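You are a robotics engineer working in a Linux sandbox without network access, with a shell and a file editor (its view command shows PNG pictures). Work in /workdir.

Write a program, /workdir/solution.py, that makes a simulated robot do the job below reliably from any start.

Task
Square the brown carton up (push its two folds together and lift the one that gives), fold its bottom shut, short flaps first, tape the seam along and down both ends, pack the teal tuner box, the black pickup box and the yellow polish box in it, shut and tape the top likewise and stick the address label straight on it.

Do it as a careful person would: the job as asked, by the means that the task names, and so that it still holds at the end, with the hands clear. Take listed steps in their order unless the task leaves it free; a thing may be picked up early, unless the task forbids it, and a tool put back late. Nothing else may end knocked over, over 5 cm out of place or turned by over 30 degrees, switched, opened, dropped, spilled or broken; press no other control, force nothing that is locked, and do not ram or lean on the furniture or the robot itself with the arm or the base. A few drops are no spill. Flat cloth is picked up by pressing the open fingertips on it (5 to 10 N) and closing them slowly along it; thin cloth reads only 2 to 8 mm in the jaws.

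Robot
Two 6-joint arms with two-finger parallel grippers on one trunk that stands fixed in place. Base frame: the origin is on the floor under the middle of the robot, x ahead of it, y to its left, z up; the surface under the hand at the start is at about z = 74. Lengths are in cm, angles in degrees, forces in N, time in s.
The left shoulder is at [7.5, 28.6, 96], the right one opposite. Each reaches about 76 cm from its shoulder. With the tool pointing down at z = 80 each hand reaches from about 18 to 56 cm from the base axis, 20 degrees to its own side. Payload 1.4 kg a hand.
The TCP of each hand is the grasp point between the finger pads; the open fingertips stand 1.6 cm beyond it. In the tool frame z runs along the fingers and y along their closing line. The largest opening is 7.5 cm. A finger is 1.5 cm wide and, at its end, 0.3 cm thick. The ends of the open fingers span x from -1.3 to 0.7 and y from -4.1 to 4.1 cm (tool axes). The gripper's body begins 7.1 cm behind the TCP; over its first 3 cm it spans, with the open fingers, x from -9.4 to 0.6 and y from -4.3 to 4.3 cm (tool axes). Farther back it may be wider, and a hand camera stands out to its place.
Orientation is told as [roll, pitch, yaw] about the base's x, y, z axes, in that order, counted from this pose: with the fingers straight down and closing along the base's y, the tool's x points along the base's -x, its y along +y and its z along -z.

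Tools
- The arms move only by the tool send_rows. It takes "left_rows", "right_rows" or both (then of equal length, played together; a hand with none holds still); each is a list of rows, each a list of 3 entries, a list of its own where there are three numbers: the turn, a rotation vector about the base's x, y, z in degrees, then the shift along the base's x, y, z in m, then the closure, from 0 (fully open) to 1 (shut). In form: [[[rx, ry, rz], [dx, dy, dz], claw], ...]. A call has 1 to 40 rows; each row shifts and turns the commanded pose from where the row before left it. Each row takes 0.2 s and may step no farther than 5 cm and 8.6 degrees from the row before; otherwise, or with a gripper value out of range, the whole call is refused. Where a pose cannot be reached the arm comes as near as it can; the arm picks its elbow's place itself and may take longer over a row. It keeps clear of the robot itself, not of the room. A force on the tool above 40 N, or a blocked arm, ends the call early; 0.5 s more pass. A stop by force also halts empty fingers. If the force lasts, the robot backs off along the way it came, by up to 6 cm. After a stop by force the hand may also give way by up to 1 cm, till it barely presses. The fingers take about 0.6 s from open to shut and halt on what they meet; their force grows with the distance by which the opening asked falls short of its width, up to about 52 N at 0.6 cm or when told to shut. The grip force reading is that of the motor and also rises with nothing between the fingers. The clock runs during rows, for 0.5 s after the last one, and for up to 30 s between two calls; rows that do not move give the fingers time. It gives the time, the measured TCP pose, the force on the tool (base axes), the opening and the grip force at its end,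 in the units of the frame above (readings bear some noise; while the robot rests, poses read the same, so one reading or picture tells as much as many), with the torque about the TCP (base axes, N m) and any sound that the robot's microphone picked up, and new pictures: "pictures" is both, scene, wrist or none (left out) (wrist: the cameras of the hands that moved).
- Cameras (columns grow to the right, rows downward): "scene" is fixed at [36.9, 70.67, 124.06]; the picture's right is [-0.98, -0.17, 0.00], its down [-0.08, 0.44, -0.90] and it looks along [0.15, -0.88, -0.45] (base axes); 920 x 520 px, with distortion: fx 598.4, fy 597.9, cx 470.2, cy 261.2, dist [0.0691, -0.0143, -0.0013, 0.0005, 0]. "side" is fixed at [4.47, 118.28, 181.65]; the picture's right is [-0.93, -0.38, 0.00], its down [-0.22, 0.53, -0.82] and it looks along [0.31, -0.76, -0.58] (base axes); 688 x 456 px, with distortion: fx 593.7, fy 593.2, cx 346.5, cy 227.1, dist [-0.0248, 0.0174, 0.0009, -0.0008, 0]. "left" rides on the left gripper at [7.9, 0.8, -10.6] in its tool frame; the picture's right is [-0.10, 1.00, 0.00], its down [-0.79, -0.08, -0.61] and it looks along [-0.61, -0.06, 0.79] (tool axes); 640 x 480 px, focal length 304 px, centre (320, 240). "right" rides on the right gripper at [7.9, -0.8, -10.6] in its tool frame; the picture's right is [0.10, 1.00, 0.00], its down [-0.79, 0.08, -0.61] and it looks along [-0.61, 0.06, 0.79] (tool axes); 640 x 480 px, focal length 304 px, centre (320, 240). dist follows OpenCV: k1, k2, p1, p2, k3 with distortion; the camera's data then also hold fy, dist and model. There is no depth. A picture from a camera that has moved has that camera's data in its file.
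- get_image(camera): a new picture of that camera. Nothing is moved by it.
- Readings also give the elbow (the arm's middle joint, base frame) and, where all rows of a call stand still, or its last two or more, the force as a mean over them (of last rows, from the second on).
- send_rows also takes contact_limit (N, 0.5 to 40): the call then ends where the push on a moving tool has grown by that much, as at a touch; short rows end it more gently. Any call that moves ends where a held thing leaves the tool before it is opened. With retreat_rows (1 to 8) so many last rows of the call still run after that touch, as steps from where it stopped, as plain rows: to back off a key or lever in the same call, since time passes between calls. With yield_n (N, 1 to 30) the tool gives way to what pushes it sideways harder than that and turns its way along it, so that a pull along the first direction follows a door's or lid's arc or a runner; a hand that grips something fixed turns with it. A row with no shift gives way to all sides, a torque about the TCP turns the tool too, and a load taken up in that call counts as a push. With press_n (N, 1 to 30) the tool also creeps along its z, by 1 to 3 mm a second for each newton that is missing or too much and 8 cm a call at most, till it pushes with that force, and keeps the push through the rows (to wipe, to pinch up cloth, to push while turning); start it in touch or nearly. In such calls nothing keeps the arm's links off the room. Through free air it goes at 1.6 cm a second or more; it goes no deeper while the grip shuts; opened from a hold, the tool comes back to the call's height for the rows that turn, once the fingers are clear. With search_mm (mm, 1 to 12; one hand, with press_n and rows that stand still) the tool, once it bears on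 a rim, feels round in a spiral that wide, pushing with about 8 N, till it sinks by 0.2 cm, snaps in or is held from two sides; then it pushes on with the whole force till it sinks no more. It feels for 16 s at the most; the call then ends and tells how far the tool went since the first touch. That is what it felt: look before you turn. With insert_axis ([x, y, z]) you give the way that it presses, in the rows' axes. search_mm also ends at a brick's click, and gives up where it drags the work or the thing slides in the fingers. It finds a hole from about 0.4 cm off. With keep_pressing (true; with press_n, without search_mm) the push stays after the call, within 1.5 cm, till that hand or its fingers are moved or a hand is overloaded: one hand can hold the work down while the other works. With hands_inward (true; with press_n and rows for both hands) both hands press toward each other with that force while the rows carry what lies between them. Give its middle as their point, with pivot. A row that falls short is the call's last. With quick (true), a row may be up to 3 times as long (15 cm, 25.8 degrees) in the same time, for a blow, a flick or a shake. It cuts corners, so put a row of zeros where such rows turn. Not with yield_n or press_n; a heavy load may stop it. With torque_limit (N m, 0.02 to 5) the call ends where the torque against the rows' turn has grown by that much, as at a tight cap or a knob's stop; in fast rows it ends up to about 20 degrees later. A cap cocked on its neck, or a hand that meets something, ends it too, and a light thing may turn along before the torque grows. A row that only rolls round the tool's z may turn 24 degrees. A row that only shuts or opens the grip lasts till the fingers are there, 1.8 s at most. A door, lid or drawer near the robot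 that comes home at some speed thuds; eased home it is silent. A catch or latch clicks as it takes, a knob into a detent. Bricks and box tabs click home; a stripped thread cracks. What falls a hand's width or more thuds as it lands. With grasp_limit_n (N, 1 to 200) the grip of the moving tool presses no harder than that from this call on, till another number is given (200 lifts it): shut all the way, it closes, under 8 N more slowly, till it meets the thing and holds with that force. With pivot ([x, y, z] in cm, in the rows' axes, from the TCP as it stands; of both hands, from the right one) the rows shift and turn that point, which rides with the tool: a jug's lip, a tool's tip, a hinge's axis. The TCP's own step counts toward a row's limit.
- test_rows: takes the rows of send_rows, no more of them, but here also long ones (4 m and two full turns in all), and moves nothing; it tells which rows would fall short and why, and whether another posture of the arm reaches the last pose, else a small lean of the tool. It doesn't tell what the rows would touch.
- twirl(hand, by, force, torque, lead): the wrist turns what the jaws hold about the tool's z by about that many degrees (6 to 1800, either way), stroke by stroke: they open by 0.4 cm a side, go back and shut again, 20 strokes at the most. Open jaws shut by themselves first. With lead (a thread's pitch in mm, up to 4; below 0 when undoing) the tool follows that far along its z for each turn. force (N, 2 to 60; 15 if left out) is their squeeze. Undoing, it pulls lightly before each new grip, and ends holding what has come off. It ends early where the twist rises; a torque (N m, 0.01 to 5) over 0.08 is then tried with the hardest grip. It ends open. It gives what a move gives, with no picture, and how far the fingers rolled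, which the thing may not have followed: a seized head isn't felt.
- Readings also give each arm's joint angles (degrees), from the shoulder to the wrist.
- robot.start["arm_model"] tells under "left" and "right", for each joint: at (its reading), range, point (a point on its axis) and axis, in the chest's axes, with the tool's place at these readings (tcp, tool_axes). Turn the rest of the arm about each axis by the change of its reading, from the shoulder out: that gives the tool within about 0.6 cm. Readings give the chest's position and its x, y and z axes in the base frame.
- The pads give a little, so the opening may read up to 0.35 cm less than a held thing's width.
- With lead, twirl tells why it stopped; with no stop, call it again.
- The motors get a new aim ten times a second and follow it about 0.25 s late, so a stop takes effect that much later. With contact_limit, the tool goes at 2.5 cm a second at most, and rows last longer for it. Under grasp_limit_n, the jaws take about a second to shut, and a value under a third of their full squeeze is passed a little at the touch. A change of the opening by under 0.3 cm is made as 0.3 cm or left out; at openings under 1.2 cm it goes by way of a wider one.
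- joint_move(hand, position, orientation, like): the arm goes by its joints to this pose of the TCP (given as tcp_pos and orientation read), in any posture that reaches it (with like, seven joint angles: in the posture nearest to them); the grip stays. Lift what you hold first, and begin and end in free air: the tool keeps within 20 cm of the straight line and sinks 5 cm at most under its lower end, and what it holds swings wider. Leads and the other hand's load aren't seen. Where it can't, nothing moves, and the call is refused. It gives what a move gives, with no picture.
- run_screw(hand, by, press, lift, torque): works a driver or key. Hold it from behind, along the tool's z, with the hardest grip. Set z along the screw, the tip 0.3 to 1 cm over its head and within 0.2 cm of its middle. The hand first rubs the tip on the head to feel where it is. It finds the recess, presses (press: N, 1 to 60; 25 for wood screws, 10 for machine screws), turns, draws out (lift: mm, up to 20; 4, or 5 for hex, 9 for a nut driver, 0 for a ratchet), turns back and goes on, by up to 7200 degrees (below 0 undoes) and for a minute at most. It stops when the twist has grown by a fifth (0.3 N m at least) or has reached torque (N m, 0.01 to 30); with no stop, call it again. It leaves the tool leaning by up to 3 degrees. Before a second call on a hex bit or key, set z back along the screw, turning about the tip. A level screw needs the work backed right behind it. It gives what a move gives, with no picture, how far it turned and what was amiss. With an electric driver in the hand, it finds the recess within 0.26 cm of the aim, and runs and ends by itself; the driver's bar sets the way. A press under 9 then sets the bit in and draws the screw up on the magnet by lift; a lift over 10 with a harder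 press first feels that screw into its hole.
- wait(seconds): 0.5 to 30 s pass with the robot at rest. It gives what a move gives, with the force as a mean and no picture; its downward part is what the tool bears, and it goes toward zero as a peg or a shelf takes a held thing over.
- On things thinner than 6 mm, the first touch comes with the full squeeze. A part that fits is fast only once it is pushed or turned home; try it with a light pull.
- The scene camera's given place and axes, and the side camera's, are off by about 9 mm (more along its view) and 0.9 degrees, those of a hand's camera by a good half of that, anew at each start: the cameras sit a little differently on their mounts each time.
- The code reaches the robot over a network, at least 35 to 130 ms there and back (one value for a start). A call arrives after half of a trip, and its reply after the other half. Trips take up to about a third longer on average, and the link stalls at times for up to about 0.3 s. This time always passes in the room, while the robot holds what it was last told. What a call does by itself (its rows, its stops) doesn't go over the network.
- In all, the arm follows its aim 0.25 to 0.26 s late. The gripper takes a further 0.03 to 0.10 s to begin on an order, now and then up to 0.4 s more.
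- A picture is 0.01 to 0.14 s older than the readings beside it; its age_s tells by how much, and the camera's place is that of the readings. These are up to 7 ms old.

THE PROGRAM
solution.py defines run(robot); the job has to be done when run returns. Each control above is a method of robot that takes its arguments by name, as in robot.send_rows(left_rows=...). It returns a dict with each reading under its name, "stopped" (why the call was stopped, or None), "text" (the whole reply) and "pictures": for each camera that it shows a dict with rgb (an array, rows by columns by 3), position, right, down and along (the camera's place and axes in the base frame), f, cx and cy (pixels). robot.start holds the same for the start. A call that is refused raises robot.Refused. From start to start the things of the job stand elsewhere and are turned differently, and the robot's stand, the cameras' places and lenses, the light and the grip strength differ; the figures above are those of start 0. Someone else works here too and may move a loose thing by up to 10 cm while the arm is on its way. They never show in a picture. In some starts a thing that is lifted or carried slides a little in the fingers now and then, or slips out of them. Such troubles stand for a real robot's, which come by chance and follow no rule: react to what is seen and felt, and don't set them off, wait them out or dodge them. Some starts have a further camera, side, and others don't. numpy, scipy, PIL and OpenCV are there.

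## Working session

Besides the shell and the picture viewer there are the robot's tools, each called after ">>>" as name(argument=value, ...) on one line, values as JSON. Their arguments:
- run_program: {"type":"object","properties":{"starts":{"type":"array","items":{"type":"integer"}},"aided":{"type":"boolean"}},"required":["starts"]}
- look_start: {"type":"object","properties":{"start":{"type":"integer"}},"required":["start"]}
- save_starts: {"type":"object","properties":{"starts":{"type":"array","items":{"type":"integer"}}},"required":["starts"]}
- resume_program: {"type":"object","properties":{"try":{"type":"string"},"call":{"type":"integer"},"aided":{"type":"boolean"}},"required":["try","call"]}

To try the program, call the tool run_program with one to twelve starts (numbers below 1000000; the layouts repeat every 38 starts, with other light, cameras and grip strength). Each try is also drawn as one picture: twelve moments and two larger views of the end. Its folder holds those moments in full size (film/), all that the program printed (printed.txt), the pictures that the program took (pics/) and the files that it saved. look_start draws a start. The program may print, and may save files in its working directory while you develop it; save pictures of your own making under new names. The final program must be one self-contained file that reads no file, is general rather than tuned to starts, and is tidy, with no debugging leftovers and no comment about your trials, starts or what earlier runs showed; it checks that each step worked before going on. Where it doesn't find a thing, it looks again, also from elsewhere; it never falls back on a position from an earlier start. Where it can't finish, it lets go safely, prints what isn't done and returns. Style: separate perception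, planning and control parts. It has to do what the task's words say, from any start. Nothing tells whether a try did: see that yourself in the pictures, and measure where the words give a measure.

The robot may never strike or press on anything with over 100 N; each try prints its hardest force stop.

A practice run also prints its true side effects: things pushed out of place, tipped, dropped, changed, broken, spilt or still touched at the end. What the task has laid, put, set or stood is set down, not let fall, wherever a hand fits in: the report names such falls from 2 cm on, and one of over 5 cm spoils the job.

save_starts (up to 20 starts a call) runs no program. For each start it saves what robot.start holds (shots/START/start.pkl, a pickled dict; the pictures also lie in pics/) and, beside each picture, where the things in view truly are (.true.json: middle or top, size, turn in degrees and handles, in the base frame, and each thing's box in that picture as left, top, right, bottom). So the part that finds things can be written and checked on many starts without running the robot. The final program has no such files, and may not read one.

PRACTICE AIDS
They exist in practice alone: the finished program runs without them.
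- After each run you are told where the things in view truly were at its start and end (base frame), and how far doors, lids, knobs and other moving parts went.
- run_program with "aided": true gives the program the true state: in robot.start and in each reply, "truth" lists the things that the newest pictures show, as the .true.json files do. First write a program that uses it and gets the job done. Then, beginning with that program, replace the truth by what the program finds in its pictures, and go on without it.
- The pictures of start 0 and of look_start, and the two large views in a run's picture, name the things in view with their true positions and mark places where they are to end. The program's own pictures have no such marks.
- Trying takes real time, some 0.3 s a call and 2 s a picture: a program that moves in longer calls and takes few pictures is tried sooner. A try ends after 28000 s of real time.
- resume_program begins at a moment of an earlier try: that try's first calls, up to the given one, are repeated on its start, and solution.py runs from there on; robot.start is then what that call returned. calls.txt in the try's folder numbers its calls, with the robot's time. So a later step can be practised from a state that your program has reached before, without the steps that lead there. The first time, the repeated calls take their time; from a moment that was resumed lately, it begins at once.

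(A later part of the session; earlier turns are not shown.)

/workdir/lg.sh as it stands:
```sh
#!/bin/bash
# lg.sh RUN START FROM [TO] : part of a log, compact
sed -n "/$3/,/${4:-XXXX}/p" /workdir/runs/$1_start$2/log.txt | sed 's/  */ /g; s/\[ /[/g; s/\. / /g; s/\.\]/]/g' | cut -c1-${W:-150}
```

```bash
cd /workdir && ls && cat b.sh && wc -l src/*.py && cat exp/e45.py exp/e41.py exp/all.py
```

```text
__pycache__
b.sh
build.sh
crop.py
dev.py
ed.py
exp
l.sh
last.sh
lg.sh
log.txt
lt.sh
m.sh
mock.py
mock_more.py
mont.py
pics
q.sh
runs
shots
solution.py
src
start0
tools_summary.py
#!/bin/bash
cd /workdir; ./build.sh src/a_kin.py src/b_body.py src/c_calib.py src/c_view.py src/d_things.py src/e_fit.py src/e_things.py src/f_plan.py src/f2_*.py src/g_ctl.py src/g_eyes.py src/h[0-9]_*.py src/x_dev.py "$@"
   159 src/a_kin.py
    94 src/b_body.py
   183 src/c_calib.py
   101 src/c_view.py
    92 src/d_things.py
   100 src/e_fit.py
   182 src/e_things.py
    93 src/f2_asquare.py
   127 src/f2_boxes.py
   164 src/f2_clamp.py
   135 src/f2_flaps.py
   125 src/f2_gun.py
   198 src/f_plan.py
   195 src/g_ctl.py
   156 src/g_eyes.py
   167 src/h1_carton.py
    99 src/h2_folding.py
   102 src/h3_taping.py
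    90 src/h4_packing.py
    86 src/h9_job.py
   110 src/x_dev.py
  2758 total
TRIES = 1; DETAIL = True
def run(robot):
    spy, job = rig(robot, "084_start14/tape"); hooks(spy, job)
    play(spy, job, "tape turn_over pack fold2 tape2 label tidy_up")
ALL = "look_round square_up stand_up fold tape turn_over pack fold2 tape2 label tidy_up"
DETAIL = False
def hooks(spy, job):
    watch(Squaring, "spread", lambda s, r: (log("   spread", r), spy.state()))
    watch_fn("plan_clamp", lambda r, t, *a: log("   clamp", *[np.round(10 * unit(a[3].push) @ a[3].pose.R) for a in r[0].values()], "->", r[1].pose.p[:2], round(r[1].pose.yaw), "cpu", t))
    watch_fn("plan_shift", lambda r, t, room, c, goal: log("   shift", r[0], c.pose.p[:2], round(c.pose.yaw), "->", r[2].pose.p[:2], round(r[2].pose.yaw), "tool z", r[1]["about"][0].pose.R[:, 2], "cpu", t))
    watch_fn("plan_standing_up", lambda r, t, room, c, goal: log("   rear", r[0], c.pose.p[:2], round(c.pose.yaw + 180), "->", r[2].pose.p[:2], round(r[2].pose.yaw), "tool z", r[1]["about"][0].pose.R[:, 2], "cpu", t))
    watch_fn("plan_swing", lambda r, t, *a: log("   swing", r[1](ROLL)[:2], round(r[1].yaw), "cpu", t))
    watch_fn("plan_work_place", lambda r, t, *a: log("   bench", r.p[:2], round(r.yaw), "cpu", t))
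    for name in ("span", "far_flap", "near_flap", "hold_down"):
        watch(Folding, name, lambda s, r, *a, name=name: (log("   after", name, *[s.arms.miss(h) for h in SIDE]), spy.state()))
    watch(Taping, "stroke", lambda s, r, aims, **k: (log("   stroke miss", s.eyes.carton.pose.R.T @ s.arms.miss("left"), "R", s.eyes.carton.pose.R.T @ s.arms.miss("right"), "felt", s.eyes.carton.pose.R.T @ s.arms.felt("left")), spy.state() if DETAIL else 0))
    watch(Packing, "put_in", lambda s, r, name, aims: name in spy.truth and log("   in carton", name, s.eyes.carton.pose.inv()(spy.truth[name]["centre"] + spy.offset), spy.truth[name].get("tilt")))
    def label(s, r, *a):
        spy.get_image(camera="scene"); t = spy.truth.get("address label"); K = s.eyes.carton.pose
        if t: log("   label", K.inv()(t["centre"] + spy.offset), wrap(t["yaw"] + 90 - K.yaw, 180), t.get("tilt"))
    for name in ("peel", "lay", "press"): watch(Labelling, name, label)
def run(robot):
    spy, job = rig(robot); hooks(spy, job); play(spy, job, ALL)
```

>>> resume_program(try="runs/084_start14", call=161, aided=true)

```text
start 14: the program ran to its end; ended at 468 s after 79 calls; force stops 0; side effects: none; picture: runs/085_start14/film.png
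truly, at the start (base frame, cm): brown carton middle [47.8, 10.9, 74.2], turned -115.0 degrees; teal tuner box middle [43.5, -26.5, 76.0], turned -91.0 degrees; brown carton inside top [43.8, 12.8, 82.3], turned -115.0 degrees; black pickup box middle [33.6, -26.1, 75.7], turned -97.0 degrees; yellow polish box middle [52.6, -26.4, 75.7], turned 72.0 degrees; address label middle [63.3, -31.3, 81.5], turned -107.0 degrees; brown carton right wall middle [39.7, -6.3, 74.5], turned to 2.0 degrees (shut 90.0, open 0.0); brown carton back bottom flap middle [32.7, 0.3, 75.1], turned to 0.0 degrees (shut 90.0, open 0.0); brown carton front bottom flap middle [39.5, 14.8, 74.2], turned to 0.0 degrees (shut 90.0, open 0.0); brown carton left bottom flap middle [41.2, 17.3, 74.8], turned to 0.0 degrees (shut 90.0, open 0.0); brown carton right top flap middle [47.6, -10.1, 74.5], turned to -0.0 degrees (shut 90.0, open 0.0); brown carton back wall middle [41.0, -3.6, 75.1], turned to 178.0 degrees (shut 90.0, open 0.0); brown carton right bottom flap middle [31.8, -2.6, 74.5], turned to -0.0 degrees (shut 90.0, open 0.0); brown carton back top flap middle [49.2, -7.5, 75.1], turned to 0.0 degrees (shut 90.0, open 0.0); brown carton left wall middle [49.1, 13.6, 74.8], turned to 2.0 degrees (shut 90.0, open 0.0); brown carton front top flap middle [56.1, 7.0, 74.2], turned to 0.0 degrees (shut 90.0, open 0.0)
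truly, at the end (base frame, cm): brown carton middle [37.6, 5.4, 87.1], turned -144.0 degrees; teal tuner box middle [43.5, -26.5, 76.0], turned -91.0 degrees; brown carton inside top [42.4, -1.2, 91.6], turned -144.0 degrees; black pickup box middle [33.6, -26.1, 75.7], turned -97.0 degrees; yellow polish box middle [52.6, -26.4, 75.7], turned 72.0 degrees; address label middle [63.3, -31.3, 81.5], turned -107.0 degrees; red tape gun middle [32.8, 24.8, 76.9], turned 53.0 degrees; brown carton right wall middle [33.3, -7.8, 87.1], turned to 89.5 degrees (shut 90.0, open 0.0); brown carton right bottom flap middle [36.6, -5.4, 91.8], turned to 90.0 degrees (shut 90.0, open 0.0); brown carton back bottom flap middle [44.7, -4.6, 92.2], turned to 90.3 degrees (shut 90.0, open 0.0); brown carton front bottom flap middle [40.0, 2.1, 92.2], turned to 90.2 degrees (shut 90.0, open 0.0); brown carton back wall middle [47.1, -7.9, 87.1], turned to 90.5 degrees (shut 90.0, open 0.0); grey bar magnet middle [37.5, 48.5, 74.4], turned -90.0 degrees; brown carton right top flap middle [33.3, -7.8, 78.4], turned to -0.0 degrees (shut 90.0, open 0.0); brown carton left bottom flap middle [48.1, 3.0, 91.8], turned to 90.0 degrees (shut 90.0, open 0.0); brown carton front top flap middle [37.7, 5.3, 78.0], turned to 1.8 degrees (shut 90.0, open 0.0)
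truly, parts that move: brown carton right wall turns from 90 (shut) to 0 (open) degrees: 2 at the start, 2 to 89.5 on the way, 89.5 at the end; brown carton back bottom flap turns from 90 (shut) to 0 (open) degrees: 0 at the start, -1.5 to 90.3 on the way, 90.3 at the end; brown carton front bottom flap turns from 90 (shut) to 0 (open) degrees: 0 at the start, -1.5 to 90.3 on the way, 90.2 at the end; brown carton left bottom flap turns from 90 (shut) to 0 (open) degrees: 0 at the start, 0 to 94.7 on the way, 90 at the end; brown carton right top flap turns from 90 (shut) to 0 (open) degrees: -0 at the start, -0 to -0 on the way, -0 at the end; brown carton back wall turns from 90 (shut) to 0 (open) degrees: 178 at the start, 90.5 to 178 on the way, 90.5 at the end; brown carton right bottom flap turns from 90 (shut) to 0 (open) degrees: -0 at the start, -0 to 99.9 on the way, 90 at the end; brown carton back top flap turns from 90 (shut) to 0 (open) degrees: 0 at the start, -1.7 to 2.3 on the way, -0.5 at the end
trouble in tape the tape does not lie along the whole seam and down both ends
```

```bash
cd /workdir && W=260 ./lg.sh 085 14 "== tape" | head -120; cat src/h3_taping.py src/f2_gun.py
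```

```text
== tape from call 161 cpu 1
#162 t332 l [30.9 32.1 102.3] F2 g4.52 w 88.7 
#163 t335 r [47.5 1.3 102.2] F3 g7.49 w 88.7 
#164 t336 r [47.5 1.3 101.7] F5 g7.49 w 88.7 
#165 t336 r [47.6 1.4 101.8] F1 g7.49 w 88.7 
#166 t337 r [47.5 1.3 101.7] F6 g7.49 w 88.7 
#167 t344 r [46.1 0.8 92.6] F19 g4.41 w 89.3 
#168 t347 l [37 10.6 104.5] F4 g4.52 w 89.3 
 SEEN [42.3 -1.6 87.2] 35.6 shear 0 [90 90 93 90] agree 0.21 views 1 cpu 0.39
 TRUE [42.3 -1.3 87.1] 36.0 up 180 wall 89.3 B [90, 90, 90, 90] T [0, 0, 1, 1]
 after hold_down [0.3 0.2 -0.2] [-0.6 -0.7 -0 ]
 TRUE [42.3 -1.3 87.1] 36.0 up 180 wall 89.3 B [90, 90, 90, 90] T [0, 0, 1, 1]
 swing [34 28] 53 cpu 0.07
#171 t351 l [38.4 32 81 ] F2 g6.04 w 89.4 
 agree [39 70]
 note tape gun [47.3 33.4] -1 err [0 -0] -0.5
 note tape gun [47.2 33.3] -1 err [-0.1 -0.1] 0.1
#173 t352 l [38.6 31.8 74.9] F2 g6.04 w 89.4 
#174 t353 l [38.5 31.8 74.8] F2 g6.04 w 89.4 
#175 t355 l [38.5 31.8 74.8] F1 g2.17 w 89.4 
#176 t358 l [28.7 16.6 74.8] F4 g2.17 w 89.4 
#177 t360 l [28.5 16.7 74.8] F3 g5.97 w 89.4 
#178 t361 l [28.4 16.7 80.7] F2 g5.97 w 89.4 
 note tape gun [32.5 24.5] 53 err [-0.1 -0.4] 0.0
 agree [37 69]
 note tape gun [32.5 24.7] 53 err [-0.1 -0.2] -0.3
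#180 t368 l [29.9 18.7 80.6] F2 g5.97 w 89.4 
 agree [31 34]
 note tape gun [32.6 24.6] 53 err [0 -0.3] 0.3
 note tape gun [32.5 24.7] 53 err [-0.1 -0.2] -0.3
#182 t369 l [30 18.5 74.6] F2 g5.97 w 89.4 
#183 t370 l [30 18.6 74.6] F2 g5.97 w 89.4 
#184 t371 l [30.1 18.6 74.8] F2 g5.97 w 89.4 
#185 t372 l [30.1 18.7 74.8] F1 g2.17 w 89.4 
#186 t374 l [30 18.7 82 ] F6 g2.17 w 89.4 
#187 t382 l [27.5 -11.6 107.2] F5 g2.17 w 89.5 
#188 t383 l [29.3 -10.5 107.7] F5 g2.17 w 89.5 
#189 t384 l [29.2 -10.4 108.1] F4 g2.17 w 89.5 
#190 t385 l [29.4 -10.3 108.4] F7 g2.17 w 89.5 
#191 t386 l [29.3 -10.4 108.8] F3 g2.17 w 89.5 
#192 t387 l [30.5 -9.6 108.8] F8 g2.2 r [45.7 0.8 92.3] F20 g4.45 w 89.5 heard: rip
 stroke miss [1.1 -0.1 0.1] R [-1 -0.1 -0.2] felt [5.8 4.9 2.8]
 TRUE [42.3 -1.2 87.1] 36.0 up 180 wall 89.5 B [90, 90, 90, 90] T [0, 0, 2, 1]
#194 t390 l [30.5 -9.5 112.4] F10 g2.2 r [45.9 0.9 92.3] F19 g4.45 w 89.5 heard: rip
 stroke miss [1.3 0.3 -0 ] R [-0.8 -0.1 -0.2] felt [7.4 -6.4 -4.4]
 TRUE [42.4 -1.1 87.2] 36.0 up 179 wall 89.5 B [90, 90, 90, 90] T [0, 0, 2, 1]
#196 t393 l [32.1 -8.4 115.8] F5 g2.17 r [46 0.9 92.5] F18 g4.45 w 89.5 
 stroke miss [0 0.1 -0.1] R [-0.8 -0.2 -0 ] felt [-0.2 -0.3 -0.3]
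 TRUE [42.3 -1.2 87.1] 36.0 up 180 wall 89.5 B [90, 90, 90, 90] T [0, 0, 2, 1]
#198 t395 l [32.2 -8.6 114.2] F4 g2.17 r [46 0.9 92.5] F18 g4.41 w 89.5 heard: rip
 stroke miss [-0.2 -0.3 -0.1] R [-0.8 -0.2 -0 ] felt [-1 9.7 -2 ]
 TRUE [42.3 -1.2 87.1] 36.0 up 180 wall 89.5 B [90, 90, 90, 90] T [0, 0, 2, 1]
#200 t397 l [35.5 -7.3 114.3] F4 g2.17 r [46 0.9 92.5] F18 g4.41 w 89.5 heard: rip
 stroke miss [-0.5 -0.4 0 ] R [-0.8 -0.2 -0 ] felt [0.1 7.9 -4 ]
 TRUE [42.3 -1.2 87.1] 36.0 up 180 wall 89.5 B [90, 90, 90, 90] T [0, 0, 2, 1]
#202 t404 r [46.1 -5.5 92 ] F18 g0.0 w 89.5 
#203 t410 l [49.2 0.5 113.2] F4 g2.17 r [46.1 -5.5 92.1] F17 g0.0 w 89.5 heard: rip, rip, rip, rip
#204 t415 l [62.3 9.8 110 ] F6 g2.17 r [46.1 -5.4 92 ] F17 g0.0 w 89.5 heard: rip, rip, rip
 stroke miss [0.5 -0.4 -0.2] R [-0.5 -0.2 -0.2] felt [0.3 1.1 -7.3]
 TRUE [42.2 -1 87.1] 36.0 up 180 wall 89.5 B [90, 90, 90, 90] T [0, 0, 2, 1]
#206 t419 l [66.4 12.8 107 ] F2 g2.17 r [46.1 -5.4 92.1] F16 g0.0 w 89.5 
 stroke miss [0.9 -0.6 -0.1] R [-0.4 -0.2 -0.1] felt [-0.9 0.4 -0 ]
 TRUE [42.2 -1 87.1] 36.0 up 180 wall 89.5 B [90, 90, 90, 90] T [0, 0, 2, 1]
#208 t420 l [66.4 12.8 106.5] F4 g2.17 w 89.5 
#209 t421 l [66.3 12.9 106.1] F5 g2.17 w 89.5 
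#210 t422 l [66.3 13 106.1] F6 g2.17 w 89.5 
#211 t423 l [65.3 12.3 106.2] F10 g2.2 r [46.1 -5.3 92 ] F17 g0.0 w 89.5 heard: rip
 stroke miss [-0.3 0 0.2] R [-0.5 -0.1 -0.2] felt [-7.4 0.3 -0.3]
 TRUE [42.1 -0.9 87.1] 36.0 up 180 wall 89.5 B [90, 90, 90, 90] T [0, 0, 2, 1]
#213 t425 l [65.2 12.3 102.5] F7 g2.2 r [46.1 -5.3 92 ] F17 g0.0 w 89.5 heard: rip
 stroke miss [-0.3 -0 0.4] R [-0.5 -0.1 -0.2] felt [-7.6 0.3 -0.6]
 TRUE [42.1 -0.9 87.1] 36.0 up 180 wall 89.5 B [90, 90, 90, 90] T [0, 0, 2, 1]
#215 t430 l [64.5 11.6 105.3] F8 g2.2 r [46 -5.3 92 ] F18 g0.0 w 89.5 heard: snap
 stroke miss [0.1 -0 0.1] R [-0.6 0 -0.3] felt [-0.3 -0.1 -0.5]
 TRUE [42.1 -0.9 87.1] 36.0 up 180 wall 89.5 B [90, 90, 90, 90] T [0, 0, 2, 1]
#217 t432 r [46.2 -5 94 ] F5 g0.0 w 89.5 
#218 t438 l [30 18.3 80.7] F3 g2.17 w 89.5 
#219 t439 l [30 18.4 80.7] F5 g2.17 w 89.5 
#220 t440 l [30.1 18.4 80.8] F6 g2.17 w 89.5 
#221 t442 l [30.2 18.7 74.8] F3 g2.17 w 89.5 
#222 t444 l [30.3 18.7 74.8] F3 g5.97 w 89.5 
#223 t445 l [30.1 18.9 80.8] F2 g5.97 w 89.5 
 note tape gun [32.5 24.5] 53 err [-0.2 -0.4] 0.0
 agree [31 29]
 note tape gun [32.5 24.7] 54 err [-0.2 -0.3] 0.7
#225 t448 l [30.8 6.8 104.2] F1 g5.97 w 89.5 
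#227 t450 r [36.2 -13.7 104.5] F3 g0.0 w 89.5 
 SEEN [42.4 -1.2 87.2] 35.3 shear 0 [90 90 63 90] agree 0.18 views 2 cpu 1.17
 TRUE [42.2 -1.1 87.1] 36.0 up 180 wall 89.5 B [90, 90, 90, 90] T [0, 0, 2, 0]
#229 t453 r [33 -14.9 98.8] F4 g0.0 w 89.5 
#231 t456 l [48.2 11.1 100.4] F2 g5.97 w 89.5 
 TAPE [0.51, 0.5, 0.66, 0.09, 0.27, 0.4, 0.75, 0.77, 0.78, 0.78, 0.81, 0.82, 0.14, 0.13, 0.18]
! MISHAP the tape does not lie along the whole seam and down both ends ['tape:2625']
 TRUE [42.2 -1.1 87.1] 36.0 up 180 wall 89.5 B [90, 90, 90, 90] T [0, 0, 2, 0]
#234 t457 l [48.1 11.5 100.3] F5 g5.97 w 89.5 
#235 t458 l [47.7 12.2 104.3] F1 g5.97 w 89.5 
#236 t459 r [32.9 -14.9 99 ] F3 g0.0 w 89.5 
#237 t461 r [32.5 -18.2 106.1] F4 g0.0 w 89.5 
#238 t464 r [30.7 -31.9 102.7] F1 g0.0 w 89.5 
#239 t468 l [30.8 32.2 102.6] F3 g5.97 w 89.5 
!! TROUBLE the tape does not lie along the whole seam and down both ends ['do:2579', 'tape:2625']
 TRUE [42.2 -1.1 87.1] 36.0 up 180 wall 89.5 B [90, 90, 90, 90] T [0, 0, 2, 0]


# ---------------------------------------------------------------- control: the tape gun

HANDLE_GAP = (1.4, 2.6)
BRACING = 0.65


class Taping(Skill):
    """Works the tape gun with the left hand."""

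    def grasp(self, over, around):
        """Shuts the jaws on the handle, unless the gun no longer lies where it did. Returns whether they hold it."""
        arms = self.arms
        arms.travel("left", over)
        if not self.eyes.stays(GUN, "left"):
            return False
        arms.move({"left": around}, 1.5)
        arms.settle("left")
        arms.grip("left", 0.0, grasp_limit_n=FULL_GRIP)
        if not self.holds():
            self.let_go(around, over)
        return self.holds()

    def holds(self):
        return HANDLE_GAP[0] < self.arms.gap("left") < HANDLE_GAP[1]

    def let_go(self, around, over):
        self.arms.move({"left": around}, rest=2)
        self.arms.move({"left": over}, 1.5)

    def swing(self, goals):
        """Drags the lying gun to one of some poses. Returns whether it did."""
        aims, goal = plan_swing(self.room, self.eyes.places[GUN], goals, self.arms.posture("right"))
        if not self.grasp(*aims[:2]):
            return False
        self.arms.move({"left": aims[3:-2]}, 1.5)
        self.let_go(*aims[-2:])
        self.eyes.note(GUN, goal)
        self.eyes.refresh(GUN, "left")
        return True

    def pick_up(self):
        """Turns the gun on the table till it can be taken as taping needs it, and lifts it."""
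        arms, eyes = self.arms, self.eyes
        for _ in range(9):
            parks = plan_parks(self.room, eyes.table)
            try:
                if taking_ease(self.room, eyes.places[GUN]) < min(0.8, taking_ease(self.room, parks[0]) - 0.7):
                    self.swing(parks)
                elif self.grasp(*taking_aims(eyes.places[GUN])):
                    arms.load["left"], arms.weight["left"] = gun_load(TAPING_GRASP), (GUN_WEIGHT, TAPING_GRASP.inv()(GUN_MIDDLE))
                    arms.move({"left": arms.aim["left"].away(Z * 7)}, 1.2)
                    if self.holds():
                        return self.room.blocks.pop(GUN)
                    self.find_again()
            except Halted:
                self.find_again()
        raise Trouble("the hand does not get hold of the tape gun")

    def find_again(self):
        self.arms.come_off("left")
        self.eyes.refresh(GUN, "left")

    def lay_down(self):
        arms, parks = self.arms, plan_parks(self.room, self.eyes.table)
        over, around = taking_aims(parks[0])
        arms.travel("left", over.changed(gap=0.0))
        arms.settle("left")
        arms.move({"left": around.changed(gap=0.0, push=-Z * 3)}, 0.8)
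        arms.unload("left")
        self.let_go(around, over)
        self.eyes.note(GUN, parks[0])
        self.eyes.refresh(GUN, "left")

    def stroke(self, aims, strict=True):
        """Takes the roller through some aims; the right hand, which holds the carton, pushes against it."""
        arms = self.arms
        braces = [arms.aim["right"].changed(push=-Z * HOLD_FORCE - aim.push * vec(BRACING, BRACING, 0)) for aim in aims]
        arms.move({"left": aims, "right": braces}, 0.7)
        if strict and np.linalg.norm(arms.miss("left")) > 2.8:
            raise Trouble("the roller has left its track")

    def tape(self, aside):
        """Tapes the seam while the right hand holds the flaps down; aside are its aims for making way."""
        arms, strokes = self.arms, taping_strokes(self.eyes.carton)
        arms.travel("left", strokes["near"][0])
        arms.move({"left": strokes["near"][1]}, 1.0)
        arms.settle("left")
        for name in ("start", "up", "over"):
            self.stroke(strokes[name])
        arms.settle("left", within=0.25)
        for name in ("land", "on"):
            self.stroke(strokes[name])
        arms.move({"right": aside}, 1.0)
        for name in ("along", "beyond"):
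            self.stroke(strokes[name])
        arms.settle("left", within=0.25)
        for name in ("meet", "down"):
            self.stroke(strokes[name])
        self.stroke(strokes["cut"], strict=False)
        arms.move({"right": aside[-2]}, 1.5)


# ---------------------------------------------------------------- planning: the tape gun

def handle_grasp(along, pitch, camera):
    """The tool's pose in the gun's frame, with the hand's camera toward the nose (1) or the handle's end (-1)."""
    return Pose((along, HANDLE_Y, -0.5), tool_axes(turn(Y, -pitch) @ -Z, X * camera))


TAPE_FORCE = 8.0
GUN_TILT = 7.0
TAPING_GRASP = handle_grasp(-6.0, 0, 1)
PARKS = [Pose((x, y, TABLE_Z + GUN_WIDTH / 2), turn(Z, heading)) @ Pose(-ROLL)
         for x, y, heading in itertools.product(range(32, 41, 2), range(22, 33, 2), (25, 32, 39, 46, 53))]


def gun_load(grasp):
    return placed(GUN_BALLS, grasp.inv())


def swing_poses(start, goal, count=6):
    """Poses of the lying gun on the way from one pose to another, turning about its roll."""
    hub = Pose(ROLL)
    return [(start @ hub).toward(goal @ hub, k / (count - 1)) @ hub.inv() for k in range(count)]


def swing_options(poses):
    for along, pitch in itertools.product((-7.5, -9.0, -10.5), (20, 10, 0, -10, -20, -30)):
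        aims = [Aim(pose @ handle_grasp(along, pitch, -1), gap=0.0) for pose in poses]
        first, last = aims[0].changed(gap=6.0), aims[-1].changed(gap=6.0)
        yield abs(pitch) / 40 + abs(along + 9) / 10, [first.away(Z * 6), first] + aims + [last, last.away(Z * 6)]


def plan_swing(room, start, goals, other):
    """The left hand's aims that drag the lying gun to the first of some poses that it can be brought to."""
    for goal in goals:
        poses = swing_poses(start, goal)
        if min(room.space(pose(GUN_BALLS[:, :3]), [GUN]) for pose in poses[1:]) < 2.0:
            continue
        touched = [[block.on(pose) for block in GUN_BLOCKS[:2]] for pose in poses[:1] * 2 + poses + poses[-1:] * 2]
        aims = room.rank("left", swing_options(poses), other, ignore=(GUN, "table"), touched=touched, least=0.1, enough=2.0)[1]
        if aims:
            return aims, goal
    raise Trouble("there is no room to turn the tape gun")


def taking_aims(gun):
    around = Aim(gun @ TAPING_GRASP, gap=6.0)
    return [around.away(Z * 6), around]


def taking_ease(room, gun):
    return min(room.ease("left", aim, ignore=(GUN, "table")) for aim in taking_aims(gun))


def park_worth(room, table, gun):
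    """How well the gun lies on the table, clear of other things, and to hand for taping."""
    place = min(room.space(gun(GUN_BALLS[:, :3]), [GUN]) - 2.1, -table.distances(gun(GUN_MIDDLE) - Z * 10) - 1.5)
    return place if place < 0 else min(place, taking_ease(room, gun))


def plan_parks(room, table):
    """The poses in which the gun may lie for the left hand to take it up for taping, the best first."""
    return sorted(PARKS, key=lambda gun: np.linalg.norm(gun(ROLL)[:2] - (36, 28)) / 30 - park_worth(room, table, gun))[:12]


def gun_on(carton, along, height, handle, tilt):
    """The gun with its roller at a place over the seam, its handle raised by an angle from the way it goes and tilted to the left."""
    nose = turn(Y, -handle) @ -X
    axes = carton.pose.R @ turn(X, -tilt) @ np.column_stack([nose, np.cross(Y, nose), Y])
    return Pose(carton.pose(along, 0, height) - axes @ ROLLER, axes)


def roller_aim(carton, along, height, handle, ahead=0.0, up=0.0):
    """The left hand's aim that puts the roller at a place over the seam and presses it ahead and up.
    Beside the right wall the gun leans away from the other arm."""
    gun = gun_on(carton, along, height, handle, np.interp(along, (-10, -1), (GUN_TILT, 0)))
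    return Aim(gun @ TAPING_GRASP, carton.pose.R @ vec(ahead, 0, up), TAPING_GRASP.inv()(ROLLER), 0.0)


def taping_strokes(carton):
    """The aims of the strokes that lay the tape up the right wall, along the seam and down the left wall, and cut it."""
    end, top, press = WALL_HALF[0] + CARD / 2 + ROLLER_RADIUS, SHUT_HEIGHT + ROLLER_RADIUS, TAPE_FORCE
    strokes = {"near": [(-end - 3, 0.6, 88), (-end - 0.6, 0.6, 88)],
               "start": [(-end, 0.6, 88, press)],
               "up": [(-end, 0.2, 88, press), (-end, 4.4, 88, press)],
               "over": [(-end - 0.4, 4.4, 88), (-end - 0.4, top + 1.5, 88), (-9.7, top + 1.2, 88)],
               "land": [(-9.7, top, 88), (-9.7, top, 88, 0, -press)],
               "on": [(-6.8, top, 86, 0, -press - 1)],
               "along": [(-1, top, 68, 0, -press - 1), (5, top, 52, 0, -press), (9.9, top, 42, 0, -press)],
               "beyond": [(9.9, top + 0.7, 42), (end + 0.9, top + 0.7, 38), (end + 0.8, 4.2, 36)],
               "meet": [(end, 4.2, 36), (end, 4.2, 36, -press)],
               "down": [(end, 0.3, 36, -press)],
               "cut": [(end, -0.7, 38, -4), (end, -0.7, 58, -4), (end + 3, -0.2, 52)]}
    return {name: [roller_aim(carton, *station) for station in stations] for name, stations in strokes.items()}


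def plan_hold(room, carton, far):
    """The right hand's aims that hold the flaps down and those that make way, clear of the left hand's strokes with the gun."""
    strokes = taping_strokes(carton)
    if min(aim.margin("left") for aims in strokes.values() for aim in aims) < 3:
        raise Trouble("the carton stands where it cannot be taped")
    early, late = (Sweep([aim.posture("left", gun_load(TAPING_GRASP)) for name in names for aim in strokes[name]])
                   for names in (("near", "up", "over", "on"), ("along", "beyond", "down", "cut")))
    waiting, conditions = strokes["on"][-1].posture("left", gun_load(TAPING_GRASP)), dict(ignore=[CARTON], least=0.5, enough=3.0)
    stations = hold_stations(far)
    touched = [carton.blocks(90, np.add(angles, 8)) for _, angles, _ in stations[:1] + stations + stations[-1:]]
    hold = room.choose("right", hold_options(carton, stations), [None] * len(stations) + [early, waiting], touched=touched, **conditions)
    return hold[:-1], hold[-1:] + room.choose("right", aside_options(carton, hold[-1]), [waiting, waiting, late], **conditions)


WORK_PLACES = ((41, 2, 38), (43.5, -1, 38), (41, -1, 38), (43.5, 2, 41), (41, 5, 39), (43.5, -4, 36), (38.5, 2, 43), (38.5, 5, 43))


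def plan_work_place(room, table):
    """The level frame at which the carton is folded and taped: well on the table, with room to take the gun and for its strokes."""
    def worth(frame):
        cartons = [standing(frame, below) for below in (OPEN_HEIGHT, SHUT_HEIGHT)]
        aims = [aim for carton in cartons for stroke in taping_strokes(carton).values() for aim in stroke]
        then = room.having(CARTON, [cartons[0].hull(SHUT_HEIGHT)])
        return min(min(room.clearance(aim.posture("left", gun_load(TAPING_GRASP)), ignore=(GUN, CARTON, "table")) for aim in aims),
                   room.space(outline(cartons[0].hull()), [CARTON]) - 1, -table.distances(frame.p - Z * 19) - 8.5,
                   max(park_worth(then, table, gun) for gun in PARKS) + 0.5, 2.0)

    return max((Pose((x, y, TABLE_Z), turn(Z, heading)) for x, y, heading in WORK_PLACES), key=worth)
```

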